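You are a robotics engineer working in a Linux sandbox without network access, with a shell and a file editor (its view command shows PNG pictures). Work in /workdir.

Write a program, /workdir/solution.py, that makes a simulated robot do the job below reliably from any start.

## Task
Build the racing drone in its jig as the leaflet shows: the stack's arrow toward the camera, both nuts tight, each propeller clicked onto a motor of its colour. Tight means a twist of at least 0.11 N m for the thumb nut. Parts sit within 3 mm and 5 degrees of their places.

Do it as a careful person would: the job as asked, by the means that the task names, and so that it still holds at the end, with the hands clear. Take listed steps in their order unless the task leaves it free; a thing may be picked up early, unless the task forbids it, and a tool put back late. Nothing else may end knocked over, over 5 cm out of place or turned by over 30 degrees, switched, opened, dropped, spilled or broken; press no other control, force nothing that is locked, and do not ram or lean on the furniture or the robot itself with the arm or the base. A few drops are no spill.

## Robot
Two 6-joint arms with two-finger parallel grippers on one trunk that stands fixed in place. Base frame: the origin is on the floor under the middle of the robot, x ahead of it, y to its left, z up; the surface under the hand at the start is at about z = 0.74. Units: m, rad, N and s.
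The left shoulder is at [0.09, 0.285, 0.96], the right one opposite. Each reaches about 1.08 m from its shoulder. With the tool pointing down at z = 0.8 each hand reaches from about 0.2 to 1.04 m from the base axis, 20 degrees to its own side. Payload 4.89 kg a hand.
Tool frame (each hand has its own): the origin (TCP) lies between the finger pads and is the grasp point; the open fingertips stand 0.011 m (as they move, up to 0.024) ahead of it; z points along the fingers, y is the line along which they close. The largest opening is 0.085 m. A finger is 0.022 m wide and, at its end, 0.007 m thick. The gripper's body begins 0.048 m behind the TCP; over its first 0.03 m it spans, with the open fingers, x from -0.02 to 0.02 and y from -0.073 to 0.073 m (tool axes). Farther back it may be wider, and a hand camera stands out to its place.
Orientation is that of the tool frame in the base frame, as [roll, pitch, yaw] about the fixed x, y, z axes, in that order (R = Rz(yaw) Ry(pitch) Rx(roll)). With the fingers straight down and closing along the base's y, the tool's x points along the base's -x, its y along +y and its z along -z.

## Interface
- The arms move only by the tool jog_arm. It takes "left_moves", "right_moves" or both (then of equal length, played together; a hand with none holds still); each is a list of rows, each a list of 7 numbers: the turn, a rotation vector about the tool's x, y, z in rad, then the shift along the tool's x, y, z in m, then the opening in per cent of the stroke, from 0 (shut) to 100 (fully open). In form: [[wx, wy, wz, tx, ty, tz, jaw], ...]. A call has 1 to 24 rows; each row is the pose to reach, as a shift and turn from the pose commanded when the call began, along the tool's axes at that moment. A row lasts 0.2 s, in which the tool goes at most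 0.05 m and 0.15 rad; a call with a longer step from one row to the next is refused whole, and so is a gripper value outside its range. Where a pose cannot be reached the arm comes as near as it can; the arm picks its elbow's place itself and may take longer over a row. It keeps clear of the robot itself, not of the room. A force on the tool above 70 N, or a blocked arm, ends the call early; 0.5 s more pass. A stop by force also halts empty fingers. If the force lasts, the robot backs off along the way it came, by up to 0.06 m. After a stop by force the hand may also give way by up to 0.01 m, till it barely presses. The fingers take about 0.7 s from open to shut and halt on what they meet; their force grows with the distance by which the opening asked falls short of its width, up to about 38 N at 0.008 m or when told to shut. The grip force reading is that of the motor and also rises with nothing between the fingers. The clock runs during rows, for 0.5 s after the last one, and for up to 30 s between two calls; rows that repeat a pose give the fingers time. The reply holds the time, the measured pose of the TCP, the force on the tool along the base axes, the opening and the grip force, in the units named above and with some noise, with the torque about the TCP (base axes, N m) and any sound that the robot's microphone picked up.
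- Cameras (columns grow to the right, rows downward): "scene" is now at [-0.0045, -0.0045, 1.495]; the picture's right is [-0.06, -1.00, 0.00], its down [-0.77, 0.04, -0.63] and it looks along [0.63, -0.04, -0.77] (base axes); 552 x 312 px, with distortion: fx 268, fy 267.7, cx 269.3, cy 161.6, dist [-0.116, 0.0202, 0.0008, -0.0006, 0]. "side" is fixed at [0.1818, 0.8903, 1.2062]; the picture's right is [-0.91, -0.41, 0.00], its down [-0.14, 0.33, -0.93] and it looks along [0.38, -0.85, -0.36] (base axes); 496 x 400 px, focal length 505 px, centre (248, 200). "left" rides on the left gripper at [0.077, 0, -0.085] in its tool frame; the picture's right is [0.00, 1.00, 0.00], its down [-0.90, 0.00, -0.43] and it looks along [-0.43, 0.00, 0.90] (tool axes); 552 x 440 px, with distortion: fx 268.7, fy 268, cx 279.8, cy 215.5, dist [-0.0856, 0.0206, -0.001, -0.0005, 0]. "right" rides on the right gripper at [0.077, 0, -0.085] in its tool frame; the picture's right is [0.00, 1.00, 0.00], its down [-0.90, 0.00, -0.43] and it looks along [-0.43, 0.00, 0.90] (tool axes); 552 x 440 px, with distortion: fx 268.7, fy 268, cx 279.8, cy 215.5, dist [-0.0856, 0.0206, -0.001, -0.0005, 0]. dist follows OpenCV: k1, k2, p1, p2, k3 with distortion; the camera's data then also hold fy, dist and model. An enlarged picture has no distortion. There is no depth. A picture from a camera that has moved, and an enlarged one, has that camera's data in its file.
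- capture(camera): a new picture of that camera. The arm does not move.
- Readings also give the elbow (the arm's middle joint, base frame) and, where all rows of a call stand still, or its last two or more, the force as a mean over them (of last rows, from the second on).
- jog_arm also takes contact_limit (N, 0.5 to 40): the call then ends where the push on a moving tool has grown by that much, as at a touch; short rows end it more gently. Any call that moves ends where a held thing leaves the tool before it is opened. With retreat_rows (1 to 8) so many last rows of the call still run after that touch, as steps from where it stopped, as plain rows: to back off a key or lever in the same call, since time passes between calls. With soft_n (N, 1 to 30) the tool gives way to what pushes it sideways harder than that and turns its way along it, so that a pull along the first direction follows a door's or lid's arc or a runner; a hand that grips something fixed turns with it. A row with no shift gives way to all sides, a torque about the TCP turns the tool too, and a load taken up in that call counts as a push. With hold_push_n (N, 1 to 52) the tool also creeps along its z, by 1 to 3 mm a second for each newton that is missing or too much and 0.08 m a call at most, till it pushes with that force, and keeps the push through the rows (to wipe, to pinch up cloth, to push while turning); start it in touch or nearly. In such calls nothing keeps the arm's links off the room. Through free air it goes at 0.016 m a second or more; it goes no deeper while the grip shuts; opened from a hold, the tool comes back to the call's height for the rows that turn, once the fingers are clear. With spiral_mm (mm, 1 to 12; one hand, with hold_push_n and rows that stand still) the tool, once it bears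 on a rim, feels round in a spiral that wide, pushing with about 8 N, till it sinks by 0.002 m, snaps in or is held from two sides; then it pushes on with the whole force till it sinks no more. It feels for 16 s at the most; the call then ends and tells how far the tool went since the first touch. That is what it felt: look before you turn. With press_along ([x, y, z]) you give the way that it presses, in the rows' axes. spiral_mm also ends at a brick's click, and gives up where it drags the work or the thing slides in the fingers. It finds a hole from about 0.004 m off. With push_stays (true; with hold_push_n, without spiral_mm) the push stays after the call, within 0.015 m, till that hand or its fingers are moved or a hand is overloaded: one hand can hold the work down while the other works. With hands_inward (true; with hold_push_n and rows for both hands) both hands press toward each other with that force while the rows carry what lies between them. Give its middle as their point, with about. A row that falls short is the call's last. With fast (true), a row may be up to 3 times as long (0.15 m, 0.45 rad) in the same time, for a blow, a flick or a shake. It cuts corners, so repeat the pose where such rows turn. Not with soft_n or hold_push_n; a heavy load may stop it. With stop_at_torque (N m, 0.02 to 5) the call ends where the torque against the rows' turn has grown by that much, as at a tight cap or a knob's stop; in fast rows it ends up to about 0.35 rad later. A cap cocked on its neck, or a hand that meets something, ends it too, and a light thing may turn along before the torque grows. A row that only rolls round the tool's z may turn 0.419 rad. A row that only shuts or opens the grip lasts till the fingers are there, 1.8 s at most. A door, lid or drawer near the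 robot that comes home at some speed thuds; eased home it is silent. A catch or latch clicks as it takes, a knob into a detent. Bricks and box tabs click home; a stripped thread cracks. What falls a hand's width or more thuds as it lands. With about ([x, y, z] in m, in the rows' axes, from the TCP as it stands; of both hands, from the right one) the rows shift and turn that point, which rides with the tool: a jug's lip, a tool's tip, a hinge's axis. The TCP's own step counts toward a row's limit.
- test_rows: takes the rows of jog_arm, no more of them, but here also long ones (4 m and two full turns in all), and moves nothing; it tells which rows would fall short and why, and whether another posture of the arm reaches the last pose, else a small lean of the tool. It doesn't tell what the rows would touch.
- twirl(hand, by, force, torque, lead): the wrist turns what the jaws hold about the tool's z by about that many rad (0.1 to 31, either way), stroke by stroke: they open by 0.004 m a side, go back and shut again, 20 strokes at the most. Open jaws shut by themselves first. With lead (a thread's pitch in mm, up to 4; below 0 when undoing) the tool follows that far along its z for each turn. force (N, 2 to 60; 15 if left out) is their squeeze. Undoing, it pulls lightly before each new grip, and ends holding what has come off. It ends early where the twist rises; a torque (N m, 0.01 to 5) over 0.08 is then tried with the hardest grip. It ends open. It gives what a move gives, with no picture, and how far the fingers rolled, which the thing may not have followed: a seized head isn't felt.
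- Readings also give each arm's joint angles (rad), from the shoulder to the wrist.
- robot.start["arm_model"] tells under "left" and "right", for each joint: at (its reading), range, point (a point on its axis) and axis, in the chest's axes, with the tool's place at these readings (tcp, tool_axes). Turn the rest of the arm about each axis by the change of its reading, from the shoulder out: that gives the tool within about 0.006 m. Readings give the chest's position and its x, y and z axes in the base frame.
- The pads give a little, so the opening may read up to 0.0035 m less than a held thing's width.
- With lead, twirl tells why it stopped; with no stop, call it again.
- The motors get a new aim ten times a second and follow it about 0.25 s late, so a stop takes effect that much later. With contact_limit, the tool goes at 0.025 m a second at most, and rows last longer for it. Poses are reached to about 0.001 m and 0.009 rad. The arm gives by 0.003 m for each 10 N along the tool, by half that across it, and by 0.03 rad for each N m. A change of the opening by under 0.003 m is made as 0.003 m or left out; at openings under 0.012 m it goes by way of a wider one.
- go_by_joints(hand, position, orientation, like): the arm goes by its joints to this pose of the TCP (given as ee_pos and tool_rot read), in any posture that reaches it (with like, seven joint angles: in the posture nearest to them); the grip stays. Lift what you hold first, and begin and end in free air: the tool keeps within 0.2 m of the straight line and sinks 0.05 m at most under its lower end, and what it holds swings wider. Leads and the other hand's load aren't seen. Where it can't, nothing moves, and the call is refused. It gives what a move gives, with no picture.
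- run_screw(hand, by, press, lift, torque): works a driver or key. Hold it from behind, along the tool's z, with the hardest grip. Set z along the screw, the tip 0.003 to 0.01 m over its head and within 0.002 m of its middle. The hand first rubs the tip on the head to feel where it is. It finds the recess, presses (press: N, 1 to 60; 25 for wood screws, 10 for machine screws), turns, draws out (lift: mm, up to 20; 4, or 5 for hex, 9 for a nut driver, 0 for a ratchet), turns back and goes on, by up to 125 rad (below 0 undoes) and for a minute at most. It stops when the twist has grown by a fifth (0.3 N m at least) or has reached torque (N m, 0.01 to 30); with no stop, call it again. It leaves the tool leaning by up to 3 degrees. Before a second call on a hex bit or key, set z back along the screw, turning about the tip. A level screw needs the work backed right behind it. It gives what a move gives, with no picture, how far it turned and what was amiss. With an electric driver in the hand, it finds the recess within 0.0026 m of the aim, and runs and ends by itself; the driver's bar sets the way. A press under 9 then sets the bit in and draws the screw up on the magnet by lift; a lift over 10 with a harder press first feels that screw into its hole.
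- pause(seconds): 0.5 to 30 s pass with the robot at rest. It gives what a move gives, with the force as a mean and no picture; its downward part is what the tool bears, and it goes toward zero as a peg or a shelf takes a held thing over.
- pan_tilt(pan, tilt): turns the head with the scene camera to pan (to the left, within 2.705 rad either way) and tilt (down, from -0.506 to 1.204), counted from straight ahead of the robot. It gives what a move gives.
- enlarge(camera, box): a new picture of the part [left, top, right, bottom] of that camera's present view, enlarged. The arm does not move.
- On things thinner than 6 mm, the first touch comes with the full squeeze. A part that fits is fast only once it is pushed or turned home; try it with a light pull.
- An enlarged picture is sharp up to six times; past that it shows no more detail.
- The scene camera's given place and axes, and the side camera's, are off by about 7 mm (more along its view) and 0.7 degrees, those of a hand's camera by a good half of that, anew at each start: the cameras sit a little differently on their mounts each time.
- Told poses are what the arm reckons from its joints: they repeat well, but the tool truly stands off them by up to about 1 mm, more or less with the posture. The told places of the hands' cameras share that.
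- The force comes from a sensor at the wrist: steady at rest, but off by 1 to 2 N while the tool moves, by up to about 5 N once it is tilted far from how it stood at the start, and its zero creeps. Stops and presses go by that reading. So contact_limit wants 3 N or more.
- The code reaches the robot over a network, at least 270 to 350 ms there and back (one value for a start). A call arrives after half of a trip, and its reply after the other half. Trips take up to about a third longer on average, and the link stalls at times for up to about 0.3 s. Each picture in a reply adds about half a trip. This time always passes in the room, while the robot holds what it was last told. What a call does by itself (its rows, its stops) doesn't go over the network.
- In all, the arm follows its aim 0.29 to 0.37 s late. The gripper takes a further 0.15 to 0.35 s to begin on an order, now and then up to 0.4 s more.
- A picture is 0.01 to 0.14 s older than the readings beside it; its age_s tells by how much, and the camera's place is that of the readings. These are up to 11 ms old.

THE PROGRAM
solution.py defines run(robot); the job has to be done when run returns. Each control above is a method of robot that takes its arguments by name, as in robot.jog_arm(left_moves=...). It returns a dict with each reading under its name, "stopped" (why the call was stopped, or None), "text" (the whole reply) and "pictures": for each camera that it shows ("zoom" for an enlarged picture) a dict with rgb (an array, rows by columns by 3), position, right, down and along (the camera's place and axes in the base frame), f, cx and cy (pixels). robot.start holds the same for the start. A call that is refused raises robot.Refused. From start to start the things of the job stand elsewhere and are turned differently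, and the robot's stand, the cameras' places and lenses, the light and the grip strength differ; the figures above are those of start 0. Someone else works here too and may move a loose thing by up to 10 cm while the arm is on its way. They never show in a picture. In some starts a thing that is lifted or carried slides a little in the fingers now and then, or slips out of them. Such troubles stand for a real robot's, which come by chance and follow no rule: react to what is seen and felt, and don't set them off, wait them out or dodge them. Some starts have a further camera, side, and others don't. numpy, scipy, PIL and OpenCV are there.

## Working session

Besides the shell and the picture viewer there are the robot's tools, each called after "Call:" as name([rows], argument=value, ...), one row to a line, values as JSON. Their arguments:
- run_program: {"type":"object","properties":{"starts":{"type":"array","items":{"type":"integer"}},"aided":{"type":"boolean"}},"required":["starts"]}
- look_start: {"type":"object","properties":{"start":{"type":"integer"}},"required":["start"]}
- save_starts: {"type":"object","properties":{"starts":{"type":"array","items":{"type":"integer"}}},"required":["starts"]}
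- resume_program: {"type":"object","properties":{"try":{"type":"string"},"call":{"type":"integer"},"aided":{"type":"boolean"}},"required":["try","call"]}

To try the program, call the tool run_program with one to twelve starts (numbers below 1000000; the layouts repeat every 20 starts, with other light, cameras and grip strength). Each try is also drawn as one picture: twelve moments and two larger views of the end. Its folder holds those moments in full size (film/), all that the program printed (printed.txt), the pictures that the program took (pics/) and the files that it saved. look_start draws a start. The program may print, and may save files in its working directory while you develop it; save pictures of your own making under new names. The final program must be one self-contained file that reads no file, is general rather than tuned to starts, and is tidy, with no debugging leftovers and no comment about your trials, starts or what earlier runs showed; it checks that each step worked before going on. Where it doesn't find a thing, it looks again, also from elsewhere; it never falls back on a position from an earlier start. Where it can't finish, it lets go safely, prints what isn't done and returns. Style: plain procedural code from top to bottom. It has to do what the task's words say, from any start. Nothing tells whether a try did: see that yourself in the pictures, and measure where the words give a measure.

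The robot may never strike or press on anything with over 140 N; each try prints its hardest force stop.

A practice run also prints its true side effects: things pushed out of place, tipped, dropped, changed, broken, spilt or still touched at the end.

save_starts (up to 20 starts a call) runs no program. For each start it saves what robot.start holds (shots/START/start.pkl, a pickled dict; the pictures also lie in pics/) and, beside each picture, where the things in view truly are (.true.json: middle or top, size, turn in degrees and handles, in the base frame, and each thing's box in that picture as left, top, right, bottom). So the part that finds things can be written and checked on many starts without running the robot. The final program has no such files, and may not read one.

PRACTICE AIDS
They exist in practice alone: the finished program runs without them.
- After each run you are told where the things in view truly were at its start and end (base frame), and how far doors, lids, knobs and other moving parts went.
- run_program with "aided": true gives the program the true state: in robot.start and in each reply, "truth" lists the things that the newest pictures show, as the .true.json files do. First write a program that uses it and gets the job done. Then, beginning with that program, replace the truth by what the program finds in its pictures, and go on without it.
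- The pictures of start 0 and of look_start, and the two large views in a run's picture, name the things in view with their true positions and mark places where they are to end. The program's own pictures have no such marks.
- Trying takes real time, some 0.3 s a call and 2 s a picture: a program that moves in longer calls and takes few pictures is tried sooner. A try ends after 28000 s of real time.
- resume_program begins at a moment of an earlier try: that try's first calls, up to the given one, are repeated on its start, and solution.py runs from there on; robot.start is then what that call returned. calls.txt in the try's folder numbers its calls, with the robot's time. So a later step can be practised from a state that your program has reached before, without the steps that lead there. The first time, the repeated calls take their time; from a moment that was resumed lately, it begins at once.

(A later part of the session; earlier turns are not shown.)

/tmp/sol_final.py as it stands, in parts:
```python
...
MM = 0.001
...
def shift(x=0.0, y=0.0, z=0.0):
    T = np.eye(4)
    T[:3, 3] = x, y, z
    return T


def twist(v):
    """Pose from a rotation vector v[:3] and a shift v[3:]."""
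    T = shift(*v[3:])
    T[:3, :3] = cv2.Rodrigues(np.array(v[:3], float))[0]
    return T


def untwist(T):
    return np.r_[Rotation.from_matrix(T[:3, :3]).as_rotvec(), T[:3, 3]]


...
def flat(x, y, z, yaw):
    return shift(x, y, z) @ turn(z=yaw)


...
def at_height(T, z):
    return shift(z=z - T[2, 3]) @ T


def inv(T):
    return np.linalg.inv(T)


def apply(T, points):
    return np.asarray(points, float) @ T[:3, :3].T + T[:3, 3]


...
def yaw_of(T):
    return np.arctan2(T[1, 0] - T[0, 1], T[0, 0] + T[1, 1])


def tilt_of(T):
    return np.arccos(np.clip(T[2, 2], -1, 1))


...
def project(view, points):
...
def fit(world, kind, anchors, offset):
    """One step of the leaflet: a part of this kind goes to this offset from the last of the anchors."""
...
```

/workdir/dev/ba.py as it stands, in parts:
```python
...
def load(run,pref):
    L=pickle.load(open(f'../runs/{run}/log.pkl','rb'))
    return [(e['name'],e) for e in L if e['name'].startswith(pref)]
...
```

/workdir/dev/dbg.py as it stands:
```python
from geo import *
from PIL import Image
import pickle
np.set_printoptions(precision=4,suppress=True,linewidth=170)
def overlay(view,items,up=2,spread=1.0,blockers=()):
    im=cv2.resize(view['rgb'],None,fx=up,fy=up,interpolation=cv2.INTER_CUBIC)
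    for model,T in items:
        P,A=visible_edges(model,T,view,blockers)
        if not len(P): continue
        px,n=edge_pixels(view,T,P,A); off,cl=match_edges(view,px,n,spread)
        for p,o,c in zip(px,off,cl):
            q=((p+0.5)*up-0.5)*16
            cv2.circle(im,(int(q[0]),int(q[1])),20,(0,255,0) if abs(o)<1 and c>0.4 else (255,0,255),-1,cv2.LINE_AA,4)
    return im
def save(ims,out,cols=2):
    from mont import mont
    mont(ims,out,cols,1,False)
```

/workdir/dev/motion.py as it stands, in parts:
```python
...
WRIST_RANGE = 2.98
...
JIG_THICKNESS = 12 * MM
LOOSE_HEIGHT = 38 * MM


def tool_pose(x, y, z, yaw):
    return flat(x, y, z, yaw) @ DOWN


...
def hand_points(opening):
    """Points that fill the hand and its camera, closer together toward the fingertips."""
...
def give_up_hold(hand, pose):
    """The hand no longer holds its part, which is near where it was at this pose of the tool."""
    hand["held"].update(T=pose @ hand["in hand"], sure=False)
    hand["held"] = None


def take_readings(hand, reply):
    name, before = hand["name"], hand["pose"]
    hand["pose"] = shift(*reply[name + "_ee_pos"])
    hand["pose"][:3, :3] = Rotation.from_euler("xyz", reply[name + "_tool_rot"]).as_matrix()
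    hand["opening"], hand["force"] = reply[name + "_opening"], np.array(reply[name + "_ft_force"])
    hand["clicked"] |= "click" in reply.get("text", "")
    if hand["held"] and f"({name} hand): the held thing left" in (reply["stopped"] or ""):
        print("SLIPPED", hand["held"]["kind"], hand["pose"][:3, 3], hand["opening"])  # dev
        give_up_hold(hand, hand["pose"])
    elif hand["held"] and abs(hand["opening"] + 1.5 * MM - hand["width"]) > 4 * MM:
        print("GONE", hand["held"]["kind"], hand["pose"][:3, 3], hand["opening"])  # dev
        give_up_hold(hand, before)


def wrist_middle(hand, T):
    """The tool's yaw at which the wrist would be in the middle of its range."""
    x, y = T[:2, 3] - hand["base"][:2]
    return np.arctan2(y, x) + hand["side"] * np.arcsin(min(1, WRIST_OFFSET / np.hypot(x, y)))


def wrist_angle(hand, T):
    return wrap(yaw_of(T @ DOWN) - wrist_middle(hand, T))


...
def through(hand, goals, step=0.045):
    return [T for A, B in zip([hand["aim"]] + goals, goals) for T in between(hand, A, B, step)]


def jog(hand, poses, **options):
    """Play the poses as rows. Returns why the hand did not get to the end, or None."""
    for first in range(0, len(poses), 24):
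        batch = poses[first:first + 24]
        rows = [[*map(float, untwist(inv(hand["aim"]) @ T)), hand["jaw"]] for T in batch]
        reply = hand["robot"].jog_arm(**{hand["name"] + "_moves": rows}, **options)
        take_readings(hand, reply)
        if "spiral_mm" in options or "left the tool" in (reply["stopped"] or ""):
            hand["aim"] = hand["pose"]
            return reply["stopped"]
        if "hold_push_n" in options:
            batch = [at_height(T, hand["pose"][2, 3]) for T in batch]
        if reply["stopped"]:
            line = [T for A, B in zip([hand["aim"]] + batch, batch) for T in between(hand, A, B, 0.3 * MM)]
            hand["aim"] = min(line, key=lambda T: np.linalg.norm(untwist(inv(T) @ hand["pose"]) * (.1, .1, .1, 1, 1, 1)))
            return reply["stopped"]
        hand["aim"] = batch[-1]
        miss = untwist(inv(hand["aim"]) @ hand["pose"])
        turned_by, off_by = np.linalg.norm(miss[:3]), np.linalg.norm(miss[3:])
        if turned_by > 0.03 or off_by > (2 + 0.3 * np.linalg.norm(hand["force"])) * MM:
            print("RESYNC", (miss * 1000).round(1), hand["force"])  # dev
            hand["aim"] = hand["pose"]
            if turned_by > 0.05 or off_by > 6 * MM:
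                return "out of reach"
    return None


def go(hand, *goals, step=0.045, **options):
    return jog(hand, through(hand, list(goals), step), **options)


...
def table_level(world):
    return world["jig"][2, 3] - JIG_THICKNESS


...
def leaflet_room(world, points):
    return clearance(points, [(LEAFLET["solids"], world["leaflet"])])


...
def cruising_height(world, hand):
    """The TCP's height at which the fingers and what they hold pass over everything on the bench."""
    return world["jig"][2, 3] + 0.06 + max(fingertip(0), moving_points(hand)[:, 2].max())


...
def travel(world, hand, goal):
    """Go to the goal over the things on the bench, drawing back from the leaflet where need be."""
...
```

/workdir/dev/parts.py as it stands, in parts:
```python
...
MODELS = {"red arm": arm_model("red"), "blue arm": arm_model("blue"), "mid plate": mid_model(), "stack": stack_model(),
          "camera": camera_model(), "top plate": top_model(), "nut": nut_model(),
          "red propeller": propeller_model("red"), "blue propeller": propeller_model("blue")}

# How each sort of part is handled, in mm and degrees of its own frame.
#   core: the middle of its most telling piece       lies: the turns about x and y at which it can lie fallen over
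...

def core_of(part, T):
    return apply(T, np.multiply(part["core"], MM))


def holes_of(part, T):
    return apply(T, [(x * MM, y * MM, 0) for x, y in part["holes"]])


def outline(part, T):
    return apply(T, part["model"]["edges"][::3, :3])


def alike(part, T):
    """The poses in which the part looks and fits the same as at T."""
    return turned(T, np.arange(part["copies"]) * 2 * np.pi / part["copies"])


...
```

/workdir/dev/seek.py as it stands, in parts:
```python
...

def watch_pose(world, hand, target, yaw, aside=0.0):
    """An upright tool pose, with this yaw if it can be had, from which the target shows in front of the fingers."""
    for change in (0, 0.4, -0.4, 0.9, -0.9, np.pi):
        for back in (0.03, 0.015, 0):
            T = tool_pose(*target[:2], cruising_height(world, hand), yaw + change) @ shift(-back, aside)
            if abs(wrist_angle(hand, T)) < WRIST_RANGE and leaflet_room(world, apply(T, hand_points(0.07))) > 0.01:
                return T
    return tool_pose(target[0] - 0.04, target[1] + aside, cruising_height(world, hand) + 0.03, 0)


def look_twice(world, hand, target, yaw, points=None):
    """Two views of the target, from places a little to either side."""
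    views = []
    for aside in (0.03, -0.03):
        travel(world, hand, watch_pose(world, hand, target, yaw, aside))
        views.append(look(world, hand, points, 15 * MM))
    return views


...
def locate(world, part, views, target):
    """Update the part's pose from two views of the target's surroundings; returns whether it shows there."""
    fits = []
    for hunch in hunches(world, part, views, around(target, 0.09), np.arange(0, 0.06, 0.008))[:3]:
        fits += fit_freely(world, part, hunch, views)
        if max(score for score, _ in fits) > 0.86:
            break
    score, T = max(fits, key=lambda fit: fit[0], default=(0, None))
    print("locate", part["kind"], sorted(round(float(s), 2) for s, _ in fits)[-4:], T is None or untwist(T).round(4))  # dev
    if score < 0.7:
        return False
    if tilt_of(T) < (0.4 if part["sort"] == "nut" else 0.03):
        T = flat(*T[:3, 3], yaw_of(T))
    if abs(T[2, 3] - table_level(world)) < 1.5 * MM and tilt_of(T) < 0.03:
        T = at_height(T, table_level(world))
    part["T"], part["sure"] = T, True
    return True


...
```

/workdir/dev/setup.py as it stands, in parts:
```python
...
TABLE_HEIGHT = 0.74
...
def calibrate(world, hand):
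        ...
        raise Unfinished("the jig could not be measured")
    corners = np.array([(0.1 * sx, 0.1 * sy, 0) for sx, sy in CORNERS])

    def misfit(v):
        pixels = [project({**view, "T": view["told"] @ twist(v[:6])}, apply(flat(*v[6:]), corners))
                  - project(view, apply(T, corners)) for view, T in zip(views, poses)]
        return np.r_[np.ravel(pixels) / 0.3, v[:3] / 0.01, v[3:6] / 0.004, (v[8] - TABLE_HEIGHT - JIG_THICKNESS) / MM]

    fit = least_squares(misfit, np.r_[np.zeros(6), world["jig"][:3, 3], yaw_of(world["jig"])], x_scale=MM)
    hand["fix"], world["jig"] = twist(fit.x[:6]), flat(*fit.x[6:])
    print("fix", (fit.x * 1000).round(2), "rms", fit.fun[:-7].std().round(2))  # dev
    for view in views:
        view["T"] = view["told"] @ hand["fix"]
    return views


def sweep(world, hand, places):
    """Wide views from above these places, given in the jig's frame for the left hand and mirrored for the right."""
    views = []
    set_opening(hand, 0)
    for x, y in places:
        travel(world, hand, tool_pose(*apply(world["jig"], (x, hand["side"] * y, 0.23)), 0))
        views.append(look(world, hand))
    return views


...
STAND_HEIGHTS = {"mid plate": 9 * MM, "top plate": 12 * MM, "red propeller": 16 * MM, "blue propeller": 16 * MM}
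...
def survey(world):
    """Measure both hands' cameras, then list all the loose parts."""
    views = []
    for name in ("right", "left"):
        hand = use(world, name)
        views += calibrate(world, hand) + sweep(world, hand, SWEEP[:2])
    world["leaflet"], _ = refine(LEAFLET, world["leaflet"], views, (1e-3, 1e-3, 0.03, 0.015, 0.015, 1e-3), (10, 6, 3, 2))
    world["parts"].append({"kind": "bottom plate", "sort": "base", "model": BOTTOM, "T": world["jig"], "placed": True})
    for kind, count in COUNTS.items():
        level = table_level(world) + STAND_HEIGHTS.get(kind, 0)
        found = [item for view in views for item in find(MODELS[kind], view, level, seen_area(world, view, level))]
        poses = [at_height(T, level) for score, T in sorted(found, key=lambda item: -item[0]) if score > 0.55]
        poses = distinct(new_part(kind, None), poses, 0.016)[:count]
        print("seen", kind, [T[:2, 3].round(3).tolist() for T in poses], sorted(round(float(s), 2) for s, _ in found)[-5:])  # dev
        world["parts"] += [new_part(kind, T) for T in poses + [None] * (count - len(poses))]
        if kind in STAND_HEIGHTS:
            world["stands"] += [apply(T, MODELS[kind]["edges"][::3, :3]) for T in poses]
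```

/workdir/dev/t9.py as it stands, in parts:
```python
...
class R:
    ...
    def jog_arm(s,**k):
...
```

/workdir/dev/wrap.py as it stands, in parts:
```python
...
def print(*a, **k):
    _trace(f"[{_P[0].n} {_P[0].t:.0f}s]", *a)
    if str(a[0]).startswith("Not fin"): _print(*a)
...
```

```bash
cd /workdir/dev; sed -n 140,216p ../runs/009_start0/trace.txt | cut -c1-260; sed -n 172,212p ../runs/009_start15/trace.txt | cut -c1-200
```

```text
[228 470s] track nut 0.81 0.93 [-0.0001  0.     -1.3714  0.4993  0.1744  0.7402]
[228 470s] take nut left cost 0.0 gap 0.005 [ 0.    -0.     0.     0.     0.     0.029] [0.4993 0.1744 0.7694]
[232 478s] in hand [0.91, 0.88, 0.9] 0.91 [-0.  -0.3 -0.   0.4 -0.   0. ] open 0.0176
[235 484s] in hand [0.88, 0.88, 0.93] 0.88 [-0.3 -0.7 -0.  -0.  -0.   0. ] open 0.0176
[236 484s] anchor top plate 0.96 [ 0.   0.1  6.5  1.2 -0.4 -0.1]
[236 484s] anchor bottom plate 0.97 [ 6.   0.5  6.7  1.1 -0.4 -0.1]
[239 489s] in hand [0.88, 0.9, 0.89] 0.88 [ 0.1 -0.7 -0.  -0.   0.   0. ] open 0.0176
[239 489s] miss [[-0.36, -0.18, -1.4]] tilt 0.005
[240 492s] miss [[-0.68, -0.26, -0.2]] tilt 0.006
[241 493s] miss [[-0.65, -0.43, -0.19]] tilt 0.007
[242 494s] miss [[0.98, 0.54, -0.1]] tilt 0.006
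[244]    jog_arm: stopped in row 9 (left hand): the force on the tool changed by as much as was asked; the commanded pose now lies on the row's line, as far along as the tool got
[244 498s] lowered to 5.2 [ 0.7 -0.8  1.2] open 0.0172
[245]    jog_arm: the left tool went since the first touch: [-0.001, 0.0002, -0.0003] | stopped in row 2 (left hand): it sank and bears again, or is held from two sides; the commanded pose is now the measured one
[246]    twirl: fingers rolled: 18.151 | strokes: 7
[246 570s] twirl [0.5872 0.0151 0.8243] 0.0256 [-1.1  0.  -0.3]
[247]    twirl: fingers rolled: 15.708 | strokes: 6
[247 635s] twirl [0.5875 0.0151 0.8219] 0.0256 [-0.7 -0.1  0.1]
[248]    twirl: fingers rolled: 4.66 | strokes: 4 | stopped: the twist at the wrist rose to the torque asked for
[248 675s] twirl [0.5875 0.0148 0.8217] 0.026 [-1.4  0.2  0. ]
[253 680s] anchor top plate 0.96 [-1.1 -1.1 -1.6 -0.6 -0.5  0. ]
[253 680s] anchor bottom plate 0.0 [ 0.   0.  -1.6 -0.6 -0.5  0. ]
[253 680s] seated? nut 0.83 [[0.8, 0.0, 0.5]] [-0.011 -0.026  0.025]
[253 680s] done: nut
[256 690s] track nut 0.98 0.97 [ 0.      0.0001  1.3066  0.5809 -0.3222  0.7402]
[256 690s] take nut right cost 0.1 gap 0.0035 [-0.    -0.    -0.     0.     0.     0.029] [ 0.5809 -0.3222  0.7694]
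[260 698s] in hand [0.78, 0.78, 0.91] 0.91 [ -1.3 -13.1  -0.   -1.1   0.    0.9] open 0.0168
[263 706s] in hand [0.93, 0.95, 0.95] 0.93 [-0.  0. -0. -0.  0. -0.] open 0.0168
[264 706s] anchor top plate 0.99 [ 0.5  0.1 -1.5 -1.   0.5  0.4]
[264 706s] anchor bottom plate 0.89 [-0.   0.  -1.4 -0.5  1.   0.4]
[267 711s] in hand [0.93, 0.95, 0.94] 0.93 [-0.2 -0.6 -0.  -0.  -0.   0. ] open 0.0168
[267 711s] miss [[1.3, 1.0, 0.84]] tilt 0.002
[268 713s] miss [[-0.1, -0.2, -0.36]] tilt 0.002
[269]    jog_arm: stopped in row 9 (right hand): the force on the tool changed by as much as was asked; the commanded pose now lies on the row's line, as far along as the tool got
[269 716s] lowered to 5.5 [0.9 0.  1. ] open 0.0168
[270]    jog_arm: the right tool went since the first touch: [-0.0009, -0.0009, 0.0] | stopped in row 2 (right hand): it sank and bears again, or is held from two sides; the commanded pose is now the measured one
[271]    twirl: fingers rolled: 18.5 | strokes: 7
[271 787s] twirl [0.6671 0.0152 0.8242] 0.0256 [ 0.6  0.3 -1.2]
[272]    twirl: fingers rolled: 15.708 | strokes: 6
[272 850s] twirl [0.6669 0.0147 0.8235] 0.0256 [ 0.3  0.2 -1.4]
[273]    twirl: fingers rolled: 3.159 | strokes: 4 | stopped: the twist at the wrist rose to the torque asked for
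[273 885s] twirl [0.6661 0.0147 0.8233] 0.0256 [-0.1  0.1 -0.2]
[278 890s] anchor top plate 0.92 [ 1.   0.4 -1.5 -0.3 -0.4 -0.5]
[278 890s] anchor bottom plate 0.0 [ 0.   0.  -1.5 -0.3 -0.4 -0.5]
[278 890s] seated? nut 0.76 [[0.3, 0.2, 0.5]] [-0.006 -0.029  0.   ]
[278 890s] done: nut
[280 894s] track blue propeller 0.94 0.88 [ 0.     -0.      1.3338  0.5778 -0.2246  0.7562]
[280 894s] take blue propeller right cost 0.2 gap 0.005 [ 0.    -0.     0.     0.     0.     0.026] [ 0.5778 -0.2246  0.782 ]
[284 900s] in hand [0.54, 0.62, 0.65] 0.62 [  0.4 -21.7   1.1   0.1  -0.   -0. ] open 0.0148
[287 906s] in hand [0.64, 0.64, 0.65] 0.64 [-0.3  0.5 -3.2  0.   0.2  0.6] open 0.0148
[288 906s] anchor blue arm 0.94 [-1.3  1.5  2.5  0.6 -0.6  0.4]
[291 911s] in hand [0.7, 0.72, 0.72] 0.7 [-0.2  0.8  1.1 -0.  -0.1 -0.1] open 0.0148
[291 911s] miss [[0.72, -0.55, -0.29]] tilt 0.002
[292 914s] miss [[-0.18, 0.45, -0.29]] tilt 0.002
[293 915s] miss [[-0.18, 0.35, -0.29]] tilt 0.002
[294 916s] miss [[0.02, -0.25, 0.51]] tilt 0.002
[295]    jog_arm: stopped in row 11 (right hand): the force on the tool changed by as much as was asked; the commanded pose now lies on the row's line, as far along as the tool got
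[295 919s] lowered to 2.2 [-0.6  0.   0.4] open 0.0148
[300]    jog_arm: stopped in row 7 (right hand): the force on the tool changed by as much as was asked; the commanded pose now lies on the row's line, as far along as the tool got
[301 931s] pressed 20 -1.4 [-2.5 -1.4 20.2] False
[302]    jog_arm: heard: snap
[302 933s] pressed 35 -2.3 [-5.4 -4.7 35. ] False
[303 936s] pressed 50 -2.4 [-8.7 -4.2 48.8] False
[304 938s] RESYNC [ 0.4 -2.  -1.8  0.2 -0.4 21.7] [-0.4 -0.2 -0.8]
[308 941s] anchor blue arm 0.85 [-0.3 -0.2  4.9 -0.8 -0.4  0.3]
[308 941s] seated? blue propeller 0.66 [[-0.3, -0.3, 0.8]] [-0.007 -0.008  0.006]
[310 945s] track blue propeller 0.87 0.76 [-0.0027 -0.0106  0.7983  0.5374 -0.0762  0.7808]
[310 945s] take blue propeller right cost 0.2 gap 0.005 [ 0.    -0.     0.     0.     0.     0.026] [ 0.5371 -0.0763  0.8066]
[314 951s] in hand [0.64, 0.61, 0.6] 0.64 [-0.  -1.6  2.7 -0.3  0.1  0. ] open 0.0148
[317 955s] in hand [0.31, 0.61, 0.63] 0.61 [  0.7 104.3   7.4  -0.5   0.1  -0.3] open 0.0148
[318 955s] anchor blue arm 0.1 [ 0.1  0.  -0.1  2.4 -1.2  0. ]
[320 959s] in hand [0.23, 0.57, 0.62] 0.62 [ -2.3 123.3 -14.    2.7  -0.1  -3.9] open 0.0148
[321 959s] anchor blue arm 0.11 [ 0.1  0.1 15.2  0.  -4.4 -0. ]
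[323 963s] in hand [0.27, 0.61, 0.66] 0.66 [ -1.  196.7  11.5  -1.5  -0.    0.4] open 0.0148
[324 963s] anchor blue arm 0.1 [  0.1  -0.  -14.7   2.9   0.8   0. ]
[325]    jog_arm: heard: pop
[326 966s] in hand [0.38, 0.56, 0.56] 0.56 [-1.1 66.4 -3.  -0.5  0.1 -0.1] open 0.0148
[262 674s] take nut left cost 0.1 gap 0.005 [-0.    -0.    -0.     0.     0.     0.029] [0.548  0.2556 0.7687]
[266 681s] in hand [0.84, 0.84, 0.9] 0.84 [-0.9 -0.7  0.  -0.4 -0.5  0. ] open 0.0179
[269 687s] in hand [0.85, 0.89, 0.92] 0.85 [-1.3 -1.4  0.  -0.  -0.   0. ] open 0.0179
[270 687s] anchor top plate 0.98 [-0.2 -1.1 -1.6  0.2  0.6  0.9]
[270 687s] anchor bottom plate 1.0 [ 0.   0.  -1.9  1.3  0.9  0.9]
[273 692s] in hand [0.81, 0.84, 0.89] 0.81 [-1.2 -1.1 -0.  -0.  -0.   0. ] open 0.0179
[273 692s] miss [[0.36, 0.39, -0.04]] tilt 0.005
[274 694s] miss [[-0.4, -0.14, 0.16]] tilt 0.003
[275 695s] miss [[-0.4, -0.04, 0.06]] tilt 0.003
[276 696s] miss [[0.48, 0.11, -0.14]] tilt 0.006
[278]    jog_arm: stopped in row 10 (left hand): the force on the tool changed by as much as was asked; the commanded pose now lies on the row's line, as far along as the tool got
[278 700s] lowered to 4.2 [-0.1 -0.5  0.5] open 0.0179
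[279]    jog_arm: the left tool went since the first touch: [-0.0008, 0.0006, -0.0001] | stopped in row 2 (left hand): it sank and bears again, or is held from two sides; the commanded pose is now the
[280]    twirl: fingers rolled: 18.326 | strokes: 7
[280 772s] twirl [0.567  0.0152 0.8238] 0.028 [-0.9 -0.6 -0.2]
[281]    twirl: fingers rolled: 15.708 | strokes: 6
[281 834s] twirl [0.5672 0.0148 0.8222] 0.028 [-0.6 -0.7  0. ]
[282]    twirl: fingers rolled: 3.491 | strokes: 4 | stopped: the twist at the wrist rose to the torque asked for
[282 871s] twirl [0.5667 0.0149 0.8217] 0.0269 [-0.6 -0.9  0.1]
[287 875s] anchor top plate 0.92 [-0.6  0.4  5.1  0.  -0.2 -1. ]
[287 875s] anchor bottom plate 0.0 [ 0.   0.   5.1  0.  -0.2 -1. ]
[287 875s] seated? nut 0.8 [[0.4, -0.3, 0.0]] [ 0.004 -0.032 -0.   ]
[287 875s] done: nut
[290 884s] track blue propeller 0.91 0.82 [ 0.     -0.      0.9417  0.4452 -0.1663  0.7555]
[290 884s] take blue propeller right cost 0.2 gap 0.005 [ 0.    -0.     0.     0.     0.     0.026] [ 0.4452 -0.1663  0.7813]
[294 890s] in hand [0.53, 0.52, 0.6] 0.53 [ 0.  -0.5 -3.3 -0.8 -0.2  0. ] open 0.0148
[297 895s] in hand [0.48, 0.53, 0.55] 0.48 [ 0.1  0.3 -4.3 -0.  -0.2  0.1] open 0.0148
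[298 895s] anchor blue arm 0.92 [ 0.4 -0.2  1.3 -0.  -0.9  0.5]
[301 900s] in hand [0.6, 0.68, 0.66] 0.6 [-0.7 -0.4  0.9 -0.   0.1  0.1] open 0.0148
[301 900s] miss [[-1.59, -0.03, 1.23]] tilt 0.003
[302 901s] miss [[0.68, 0.06, 0.13]] tilt 0.007
[303 902s] miss [[0.41, 0.07, 0.13]] tilt 0.003
[304 904s] miss [[-0.49, 0.17, 0.53]] tilt 0.003
[306]    jog_arm: stopped in row 10 (right hand): the force on the tool changed by as much as was asked; the commanded pose now lies on the row's line, as far along as the tool got
[306 908s] lowered to 1.3 [ 0.3 -1.   0.3] open 0.0148
[311]    jog_arm: stopped in row 6 (right hand): the force on the tool changed by as much as was asked; the commanded pose now lies on the row's line, as far along as the tool got
[312 918s] pressed 20 -0.4 [-2.3 -2.3 18.6] False
[313]    jog_arm: heard: snap
[313 921s] pressed 35 -1.4 [-5.1 -5.2 33.5] False
[314 923s] pressed 50 -1.5 [-9.2 -8.1 51.6] False
[315 925s] RESYNC [-3.6  0.  -0.7  0.7  1.3 19.8] [ 0.6 -0.8  0.3]
```

View /workdir/start0/pics/000_scene.png

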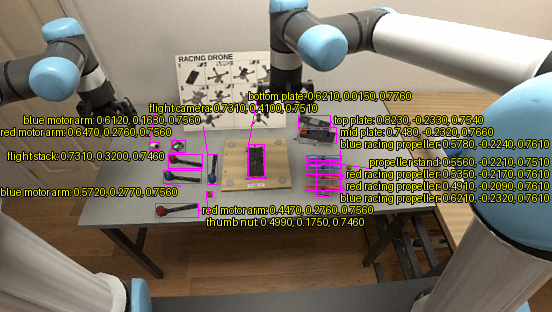

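```bash
cd /workdir/dev; cat rp.py; python3 - <<'E'
import pickle,collections,re
L=pickle.load(open('../runs/011_start13/log.pkl','rb'))
c=collections.Counter()
for n,k,r in L:
    if n=='test_rows':
        for kk,v in r.items():
            if kk not in('text','pictures','stopped','t') : c[(re.sub('left|right','H',kk),re.sub(r'[\d.]+','N',re.sub(r'(\d+, )+','',str(v)))[:230])]+=1
for k,v in c.most_common(14): print(v,k)
print(L[0][2]['arm_model']['left']['point'][0], L[0][2]['chest position'])
L=pickle.load(open('../runs/009_start0/log.pkl','rb'))
print({k:v for k,v in L[302][2].items() if not k.startswith(('left','right','chest','text'))})
print({k:v for k,v in L[248][2].items() if not k.startswith(('left','right','chest','text'))})
E
grep -h "heard" ../runs/00[89]*/trace.txt | sed 's/.*heard/heard/' | cut -c1-60| sort | uniq -c
```

```text
from dbg import *
import importlib.util,sys
def loadlog(run):
    L=pickle.load(open(f'/workdir/runs/{run}/log.pkl','rb'))
    for _,_,rep in L:
        for p in (rep.get('pictures') or {}).values():
            if p['rgb'].ndim<3: p['rgb']=cv2.imdecode(p['rgb'],1)
    return L
class Done(Exception): pass
class Fake:
    class Refused(Exception): pass
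    def __init__(s,L): s.L=L; s.start=L[0][2]; s.n=0
    def __getattr__(s,name):
        if name.startswith('__'): raise AttributeError
        def call(**kw):
            s.n+=1
            if s.n>=len(s.L): raise Done('end of log')
            if s.L[s.n][0]!=name: raise Done(f'call {s.n}: {name} vs logged {s.L[s.n][0]}')
            return s.L[s.n][2]
        return call
70 ('every row is in reach', '')
22 ('H hand would fall short', 'row N (row N: the arm would meet the other arm; short by N m and N rad; no clear posture reaches the last pose from here; it does with the tool turned by [-N] rad about the base axes)')
22 ('H hand would fall short', "row N (row N: the arm would meet the robot's body; short by N m and N rad; another posture of the arm reaches the last pose)")
6 ('H hand would fall short', 'row N (row N: the arm would meet the other arm; short by N m and N rad; another posture of the arm reaches the last pose)')
6 ('H hand would fall short', 'row N (row N: joint N at its end (N is at the shoulder); short by N m and N rad; another posture of the arm reaches the last pose)')
5 ('H hand would fall short', "row N (row N: the arm would meet the robot's body; short by N m and N rad; no clear posture reaches the last pose from here; it does with the tool turned by [-N] rad about the base axes)")
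5 ('H hand would fall short', "row N (row N: the arm would meet the robot's body; short by N m and N rad; no clear posture reaches the last pose from here; it does with the tool turned by [N] rad about the base axes)")
4 ('H hand would fall short', "row N (row N: the arm would meet the robot's body; short by N m and N rad; no clear posture reaches the last pose from here; it does with the tool turned by [-N-N] rad about the base axes)")
4 ('H hand would fall short', "row N (row N: the arm would meet the robot's body; short by N m and N rad; no clear posture reaches the last pose from here; it does with the tool turned by [N-N] rad about the base axes)")
2 ('H hand would fall short', 'row N (row N: joint N at its end (N is at the shoulder); short by N m and N rad; no clear posture reaches the last pose from here; it does with the tool turned by [-N] rad about the base axes)')
2 ('H hand would fall short', 'row N (row N: the arm would meet the other arm; short by N m and N rad; no clear posture reaches the last pose from here; it does with the tool turned by [N] rad about the base axes)')
1 ('H hand would fall short', 'row N (row N: the arm would meet the other arm; short by N m and N rad; no clear posture reaches the last pose from here)')
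[0.06, 0.42, 0.0] [-0.0001, -0.0001, 0.96]
{'stopped': None, 't': 933.3, 'head pan, tilt': [-0.056, 0.883], 'heard': 'snap', 'pictures': {}}
{'stopped': 'the twist at the wrist rose to the torque asked for', 't': 674.6, 'head pan, tilt': [-0.056, 0.883], 'fingers rolled': 4.66, 'strokes': 4, 'pictures': {}}
      4 heard: pop
      4 heard: snap
```

```bash
cd /workdir/dev; mkdir -p ../bak1 && cp *.py ../bak1/ ; python3 - <<'E'
import re
def sub(f,a,b,n=1):
    t=open(f).read(); assert t.count(a)>=1,(f,a); assert n==0 or t.count(a)==n,(f,a,t.count(a)); open(f,'w').write(t.replace(a,b))
def between(f,a,b,new):
    t=open(f).read(); i=t.index(a); j=t.index(b,i) if b else len(t); open(f,'w').write(t[:i]+new+t[j:])

# ---- parts
between('parts.py','# How each sort of part is handled','def core_of','''
def grips(spots, yaws, tip, width, cost=0.0):
    """Grips from above: at these places along x and yaws of the hand, with the fingertips at this height."""
    return [(x, yaw, tip, width, cost + 0.3 * k) for k, x in enumerate(spots) for yaw in yaws]


def pinches(place, yaws, width, depth):
    """Level closing lines through this place, round which the hand may lean; the fingertips pass it by depth."""
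    return [(place, (0, 0, yaw), width, depth) for yaw in yaws]


# How each sort of part is handled, in mm and degrees of its own frame.
#   core: the middle of its most telling piece       lies: the turns about x and y at which it can lie fallen over
#   grips: for setting it on its seat                pinches: for standing it up or moving it within reach
#   copies: how many yaws of it fit its seat         holes: what has to line up
#   entry: how far over its seat it meets its pins   rest: how far over its seat it stops until it is fastened
#   sight: where in the tool's frame its seat shows past it          crown: where a fingertip can press it
HANDLING = {
    "arm": dict(core=(128, 0, 16), lies=((90, 0), (-90, 0), (140, 0), (-140, 0)),
                grips=grips((85, 91, 96), (0,), 1, 12) + grips((85, 91, 96), (180,), 1, 12, 1.5),
                pinches=pinches((128, 0, 19), (0, 45, 90, 135), 28, 5) + pinches((95, 0, 3), (0,), 12, 2)
                + [((95, 0, 3), (90, 0, 0), 6, 2)],
                copies=1, holes=((16, 0), (35, 0)), entry=12.1, rest=0, sight=(55, 28), crown=(60, 0, 6)),
    "mid plate": dict(core=(0, 0, 2), lies=(),
                      grips=grips((0, -5, 5), (0, 180), -3.5, 58) + grips((40,), (0,), 9, 11, 1.5)
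                      + grips((40,), (90, 270), 9, 11, 2) + grips((40,), (180,), 9, 11, 3),
                      pinches=pinches((40, 0, 21), (0, 45, 90, 135), 11, 6),
                      copies=1, holes=((-40, 0), (40, 0)), entry=40.1, rest=0, sight=(60, 58), crown=(0, 0, 2.8)),
    "stack": dict(core=(0, 0, 8), lies=(), grips=grips((0, -4, 4), (0, 180), 1.5, 39), pinches=pinches((0, 0, 6), (0, 90), 39, 4),
                  copies=1, holes=((-15, -15), (15, 15)), entry=16.1, rest=0, sight=(55, 10), crown=(0, 0, 11)),
    "camera": dict(core=(0, 0, 11), lies=((90, 0), (-90, 0), (0, 90), (0, -90), (180, 0)), grips=grips((-3,), (0, 180), 13, 22),
                   pinches=pinches((0, 0, 11), (0,), 22, 2) + pinches((-4.5, 0, 12), (90,), 27, 2),
                   copies=1, holes=((-9, -11), (9, 11)), entry=11, rest=0, sight=(50, 10), crown=(-4, 0, 22)),
    "top plate": dict(core=(0, 0, 2), lies=(), grips=grips((0, -10, 10), (0, 180), -3, 44) + grips((0,), (0, 180), -1, 32, 2),
                      pinches=[], copies=2, holes=((-40, 0), (40, 0)), entry=11.2, rest=0, sight=(60, 50), crown=(0, 0, 4.4)),
    "nut": dict(core=(0, 0, 6), lies=((90, 0),), grips=grips((0,), range(0, 360, 30), 5, 17.6),
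                pinches=pinches((0, 0, 6), (0, 45, 90, 135), 17.6, 1),
                copies=12, holes=((0, 0),), entry=8.8, rest=6.5, sight=(35, 10), crown=(0, 0, 12)),
    "propeller": dict(core=(0, 0, 5), lies=(), grips=grips((0,), (0, 180), 1.5, 15), pinches=pinches((0, 0, 5), (0,), 15, 2),
                      copies=2, holes=((0, 0),), entry=8, rest=2.5, sight=(35, 28), crown=(0, 0, 10)),
}


def new_part(kind, T):
    """T is None while the part's place is not known at all, and sure is False while it is only a guess."""
    sort = kind.removeprefix("red ").removeprefix("blue ")
    return {"kind": kind, "sort": sort, "model": MODELS[kind], **HANDLING[sort], "T": T, "sure": T is not None,
            "fastened": False, "placed": False}


''')
sub('parts.py','''def alike(part, T):''','''def lowest_of(part, T):
    return np.vstack([outline(part, T), holes_of(part, T)])[:, 2].min()


def alike(part, T):''')

# ---- motion
sub('motion.py','''LOOSE_HEIGHT = 38 * MM
''','''LOOSE_HEIGHT = 38 * MM
GIVE = 0.43 * MM
''')
between('motion.py','''    hand["clicked"] |= "click"''','def wrist_middle','''    hand["clicked"] |= any(word in str(reply.get("heard")) for word in ("snap", "click"))
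    if hand["held"] and f"({name} hand): the held thing left" in (reply["stopped"] or ""):
        print("SLIPPED", hand["held"]["kind"], hand["pose"][:3, 3], hand["opening"])  # dev
        give_up_hold(hand, hand["pose"])
    elif hand["held"] and hand["opening"] < 2 * MM:
        print("GONE", hand["held"]["kind"], hand["pose"][:3, 3], hand["opening"])  # dev
        give_up_hold(hand, before)


def crowding(hand, T):
    """How deep the wrist would stand in the space in front of the shoulder, where the arm folds onto itself."""
    return max(0.0, 0.24 - np.linalg.norm(apply(T, (0, 0, -0.27))[:2] - hand["base"][:2] - (0.06, 0)))


''')
between('motion.py','def jog(hand','def go(hand','''def rows_for(hand, poses):
    return {hand["name"] + "_moves": [[*map(float, untwist(inv(hand["aim"]) @ T)), hand["jaw"]] for T in poses]}


def reaches(hand, T):
    """Whether the arm can come down along the fingers to this pose."""
    poses = through(hand, [T @ shift(z=-0.05)])[::-3][::-1] + [T]
    short = hand["robot"].test_rows(**rows_for(hand, poses)).get(hand["name"] + " hand would fall short", "")
    print("reaches" if not short else "SHORT", hand["name"], T[:3, 3], len(poses), short[:120]) if short else 0  # dev
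    return str(len(poses)) not in short.split("(")[0].replace(",", " ").split()


def jog(hand, poses, **options):
    """Play the poses as rows. Returns why the hand did not get to the end, or None."""
    for first in range(0, len(poses), 24):
        batch = poses[first:first + 24]
        reply = hand["robot"].jog_arm(**rows_for(hand, batch), **options)
        take_readings(hand, reply)
        if "spiral_mm" in options or "left the tool" in (reply["stopped"] or ""):
            hand["aim"] = hand["pose"]
            return reply["stopped"]
        if "hold_push_n" in options:
            batch = [at_height(T, hand["pose"][2, 3] - GIVE * max(0, hand["force"][2])) for T in batch]
        if reply["stopped"]:
            line = [T for A, B in zip([hand["aim"]] + batch, batch) for T in between(hand, A, B, 0.3 * MM)]
            hand["aim"] = min(line, key=lambda T: np.linalg.norm(untwist(inv(T) @ hand["pose"]) * (.1, .1, .1, 1, 1, 1)))
            return reply["stopped"]
        hand["aim"] = batch[-1]
        miss = untwist(inv(hand["aim"]) @ hand["pose"])
        turned_by, off_by = np.linalg.norm(miss[:3]), np.linalg.norm(miss[3:]) - 1.2 * GIVE * np.linalg.norm(hand["force"])
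        if turned_by > 0.03 or off_by > 2 * MM:
            print("RESYNC", (miss * 1000).round(1), hand["force"])  # dev
            hand["aim"] = hand["pose"]
            if turned_by > 0.05 or off_by > 6 * MM:
                return "out of reach"
    return None


''')

# ---- setup
sub('setup.py','''        pixels = [project({**view, "T": view["told"] @ twist(v[:6])}, apply(flat(*v[6:]), corners))''',
 '''        pixels = [project({**view, "T": view["told"] @ twist(v[:6])}, apply(flat(*v[6:8], rough[2, 3], v[8]), corners))''')
sub('setup.py''',''', v[3:6] / 0.004, (v[8] - TABLE_HEIGHT - JIG_THICKNESS) / MM]''',''', v[3:6] / 0.004]''')
sub('setup.py','''world["jig"][:3, 3], yaw_of(world["jig"])], x_scale=MM)''','''world["jig"][:2, 3], yaw_of(world["jig"])], x_scale=MM)''')
sub('setup.py','''twist(fit.x[:6]), flat(*fit.x[6:])''','''twist(fit.x[:6]), flat(*fit.x[6:8], rough[2, 3], fit.x[8])''')
sub('setup.py','fit.fun[:-7]','fit.fun[:-6]')
sub('setup.py','''        travel(world, hand, tool_pose(*apply(world["jig"], (x, hand["side"] * y, 0.23)), 0))
''','''        goal = tool_pose(*apply(world["jig"], (x, hand["side"] * y, 0.23)), 0)
        while crowding(hand, goal) > 0.02:
            goal = shift(x=0.01) @ goal
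        travel(world, hand, goal)
''')
sub('setup.py','''        if kind in STAND_HEIGHTS:
            world["stands"] += [apply(T, MODELS[kind]["edges"][::3, :3]) for T in poses]
''','''        if kind in STAND_HEIGHTS:
            world["stands"] += [apply(T, MODELS[kind]["edges"][::3, :3]) for T in poses]
        if kind == "top plate":
            world["stands"] += [apply(T @ shift(y=-np.sign(T[0, 1]) * y), MODELS[kind]["edges"][::3, :3])
                                for T in poses for y in (0.045, 0.085)]
''')

# ---- seek
between('seek.py','def watch_pose','def look_twice','''def watch_pose(world, hand, target, yaw, aside=0.0):
    """An upright tool pose, with this yaw if it can be had, from which the target shows in front of the fingers."""
    options = []
    for change in np.radians(np.arange(-160, 181, 20)):
        for back in (0, 0.015, 0.03, 0.05, 0.07, 0.09):
            T = tool_pose(*target[:2], cruising_height(world, hand), yaw + change) @ shift(-back, aside)
            if abs(wrist_angle(hand, T)) < WRIST_RANGE:
                options.append((abs(change) + 20 * abs(back - 0.03) + 150 * max(0, crowding(hand, T) - 0.01), T))
    for _, T in sorted(options, key=lambda option: option[0]):
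        if leaflet_room(world, apply(T, hand_points(0.07)[::5])) > 0.01:
            return T
    return tool_pose(target[0] - 0.04, target[1] + aside, cruising_height(world, hand) + 0.03, 0)


''')
sub('seek.py','''    if abs(T[2, 3] - table_level(world)) < 1.5 * MM and tilt_of(T) < 0.03:
        T = at_height(T, table_level(world))
''','''    height = lowest_of(part, T) - table_level(world)
    if height < 2 * MM:
        sight = np.mean([view["T"][:3, 3] for view in views], axis=0) - core_of(part, T)
        T = shift(*-height * sight / sight[2]) @ T
''')
E
grep -n "T\[0, 1\]" setup.py
```

```text
126:            world["stands"] += [apply(T @ shift(y=-np.sign(T[0, 1]) * y), MODELS[kind]["edges"][::3, :3])
```

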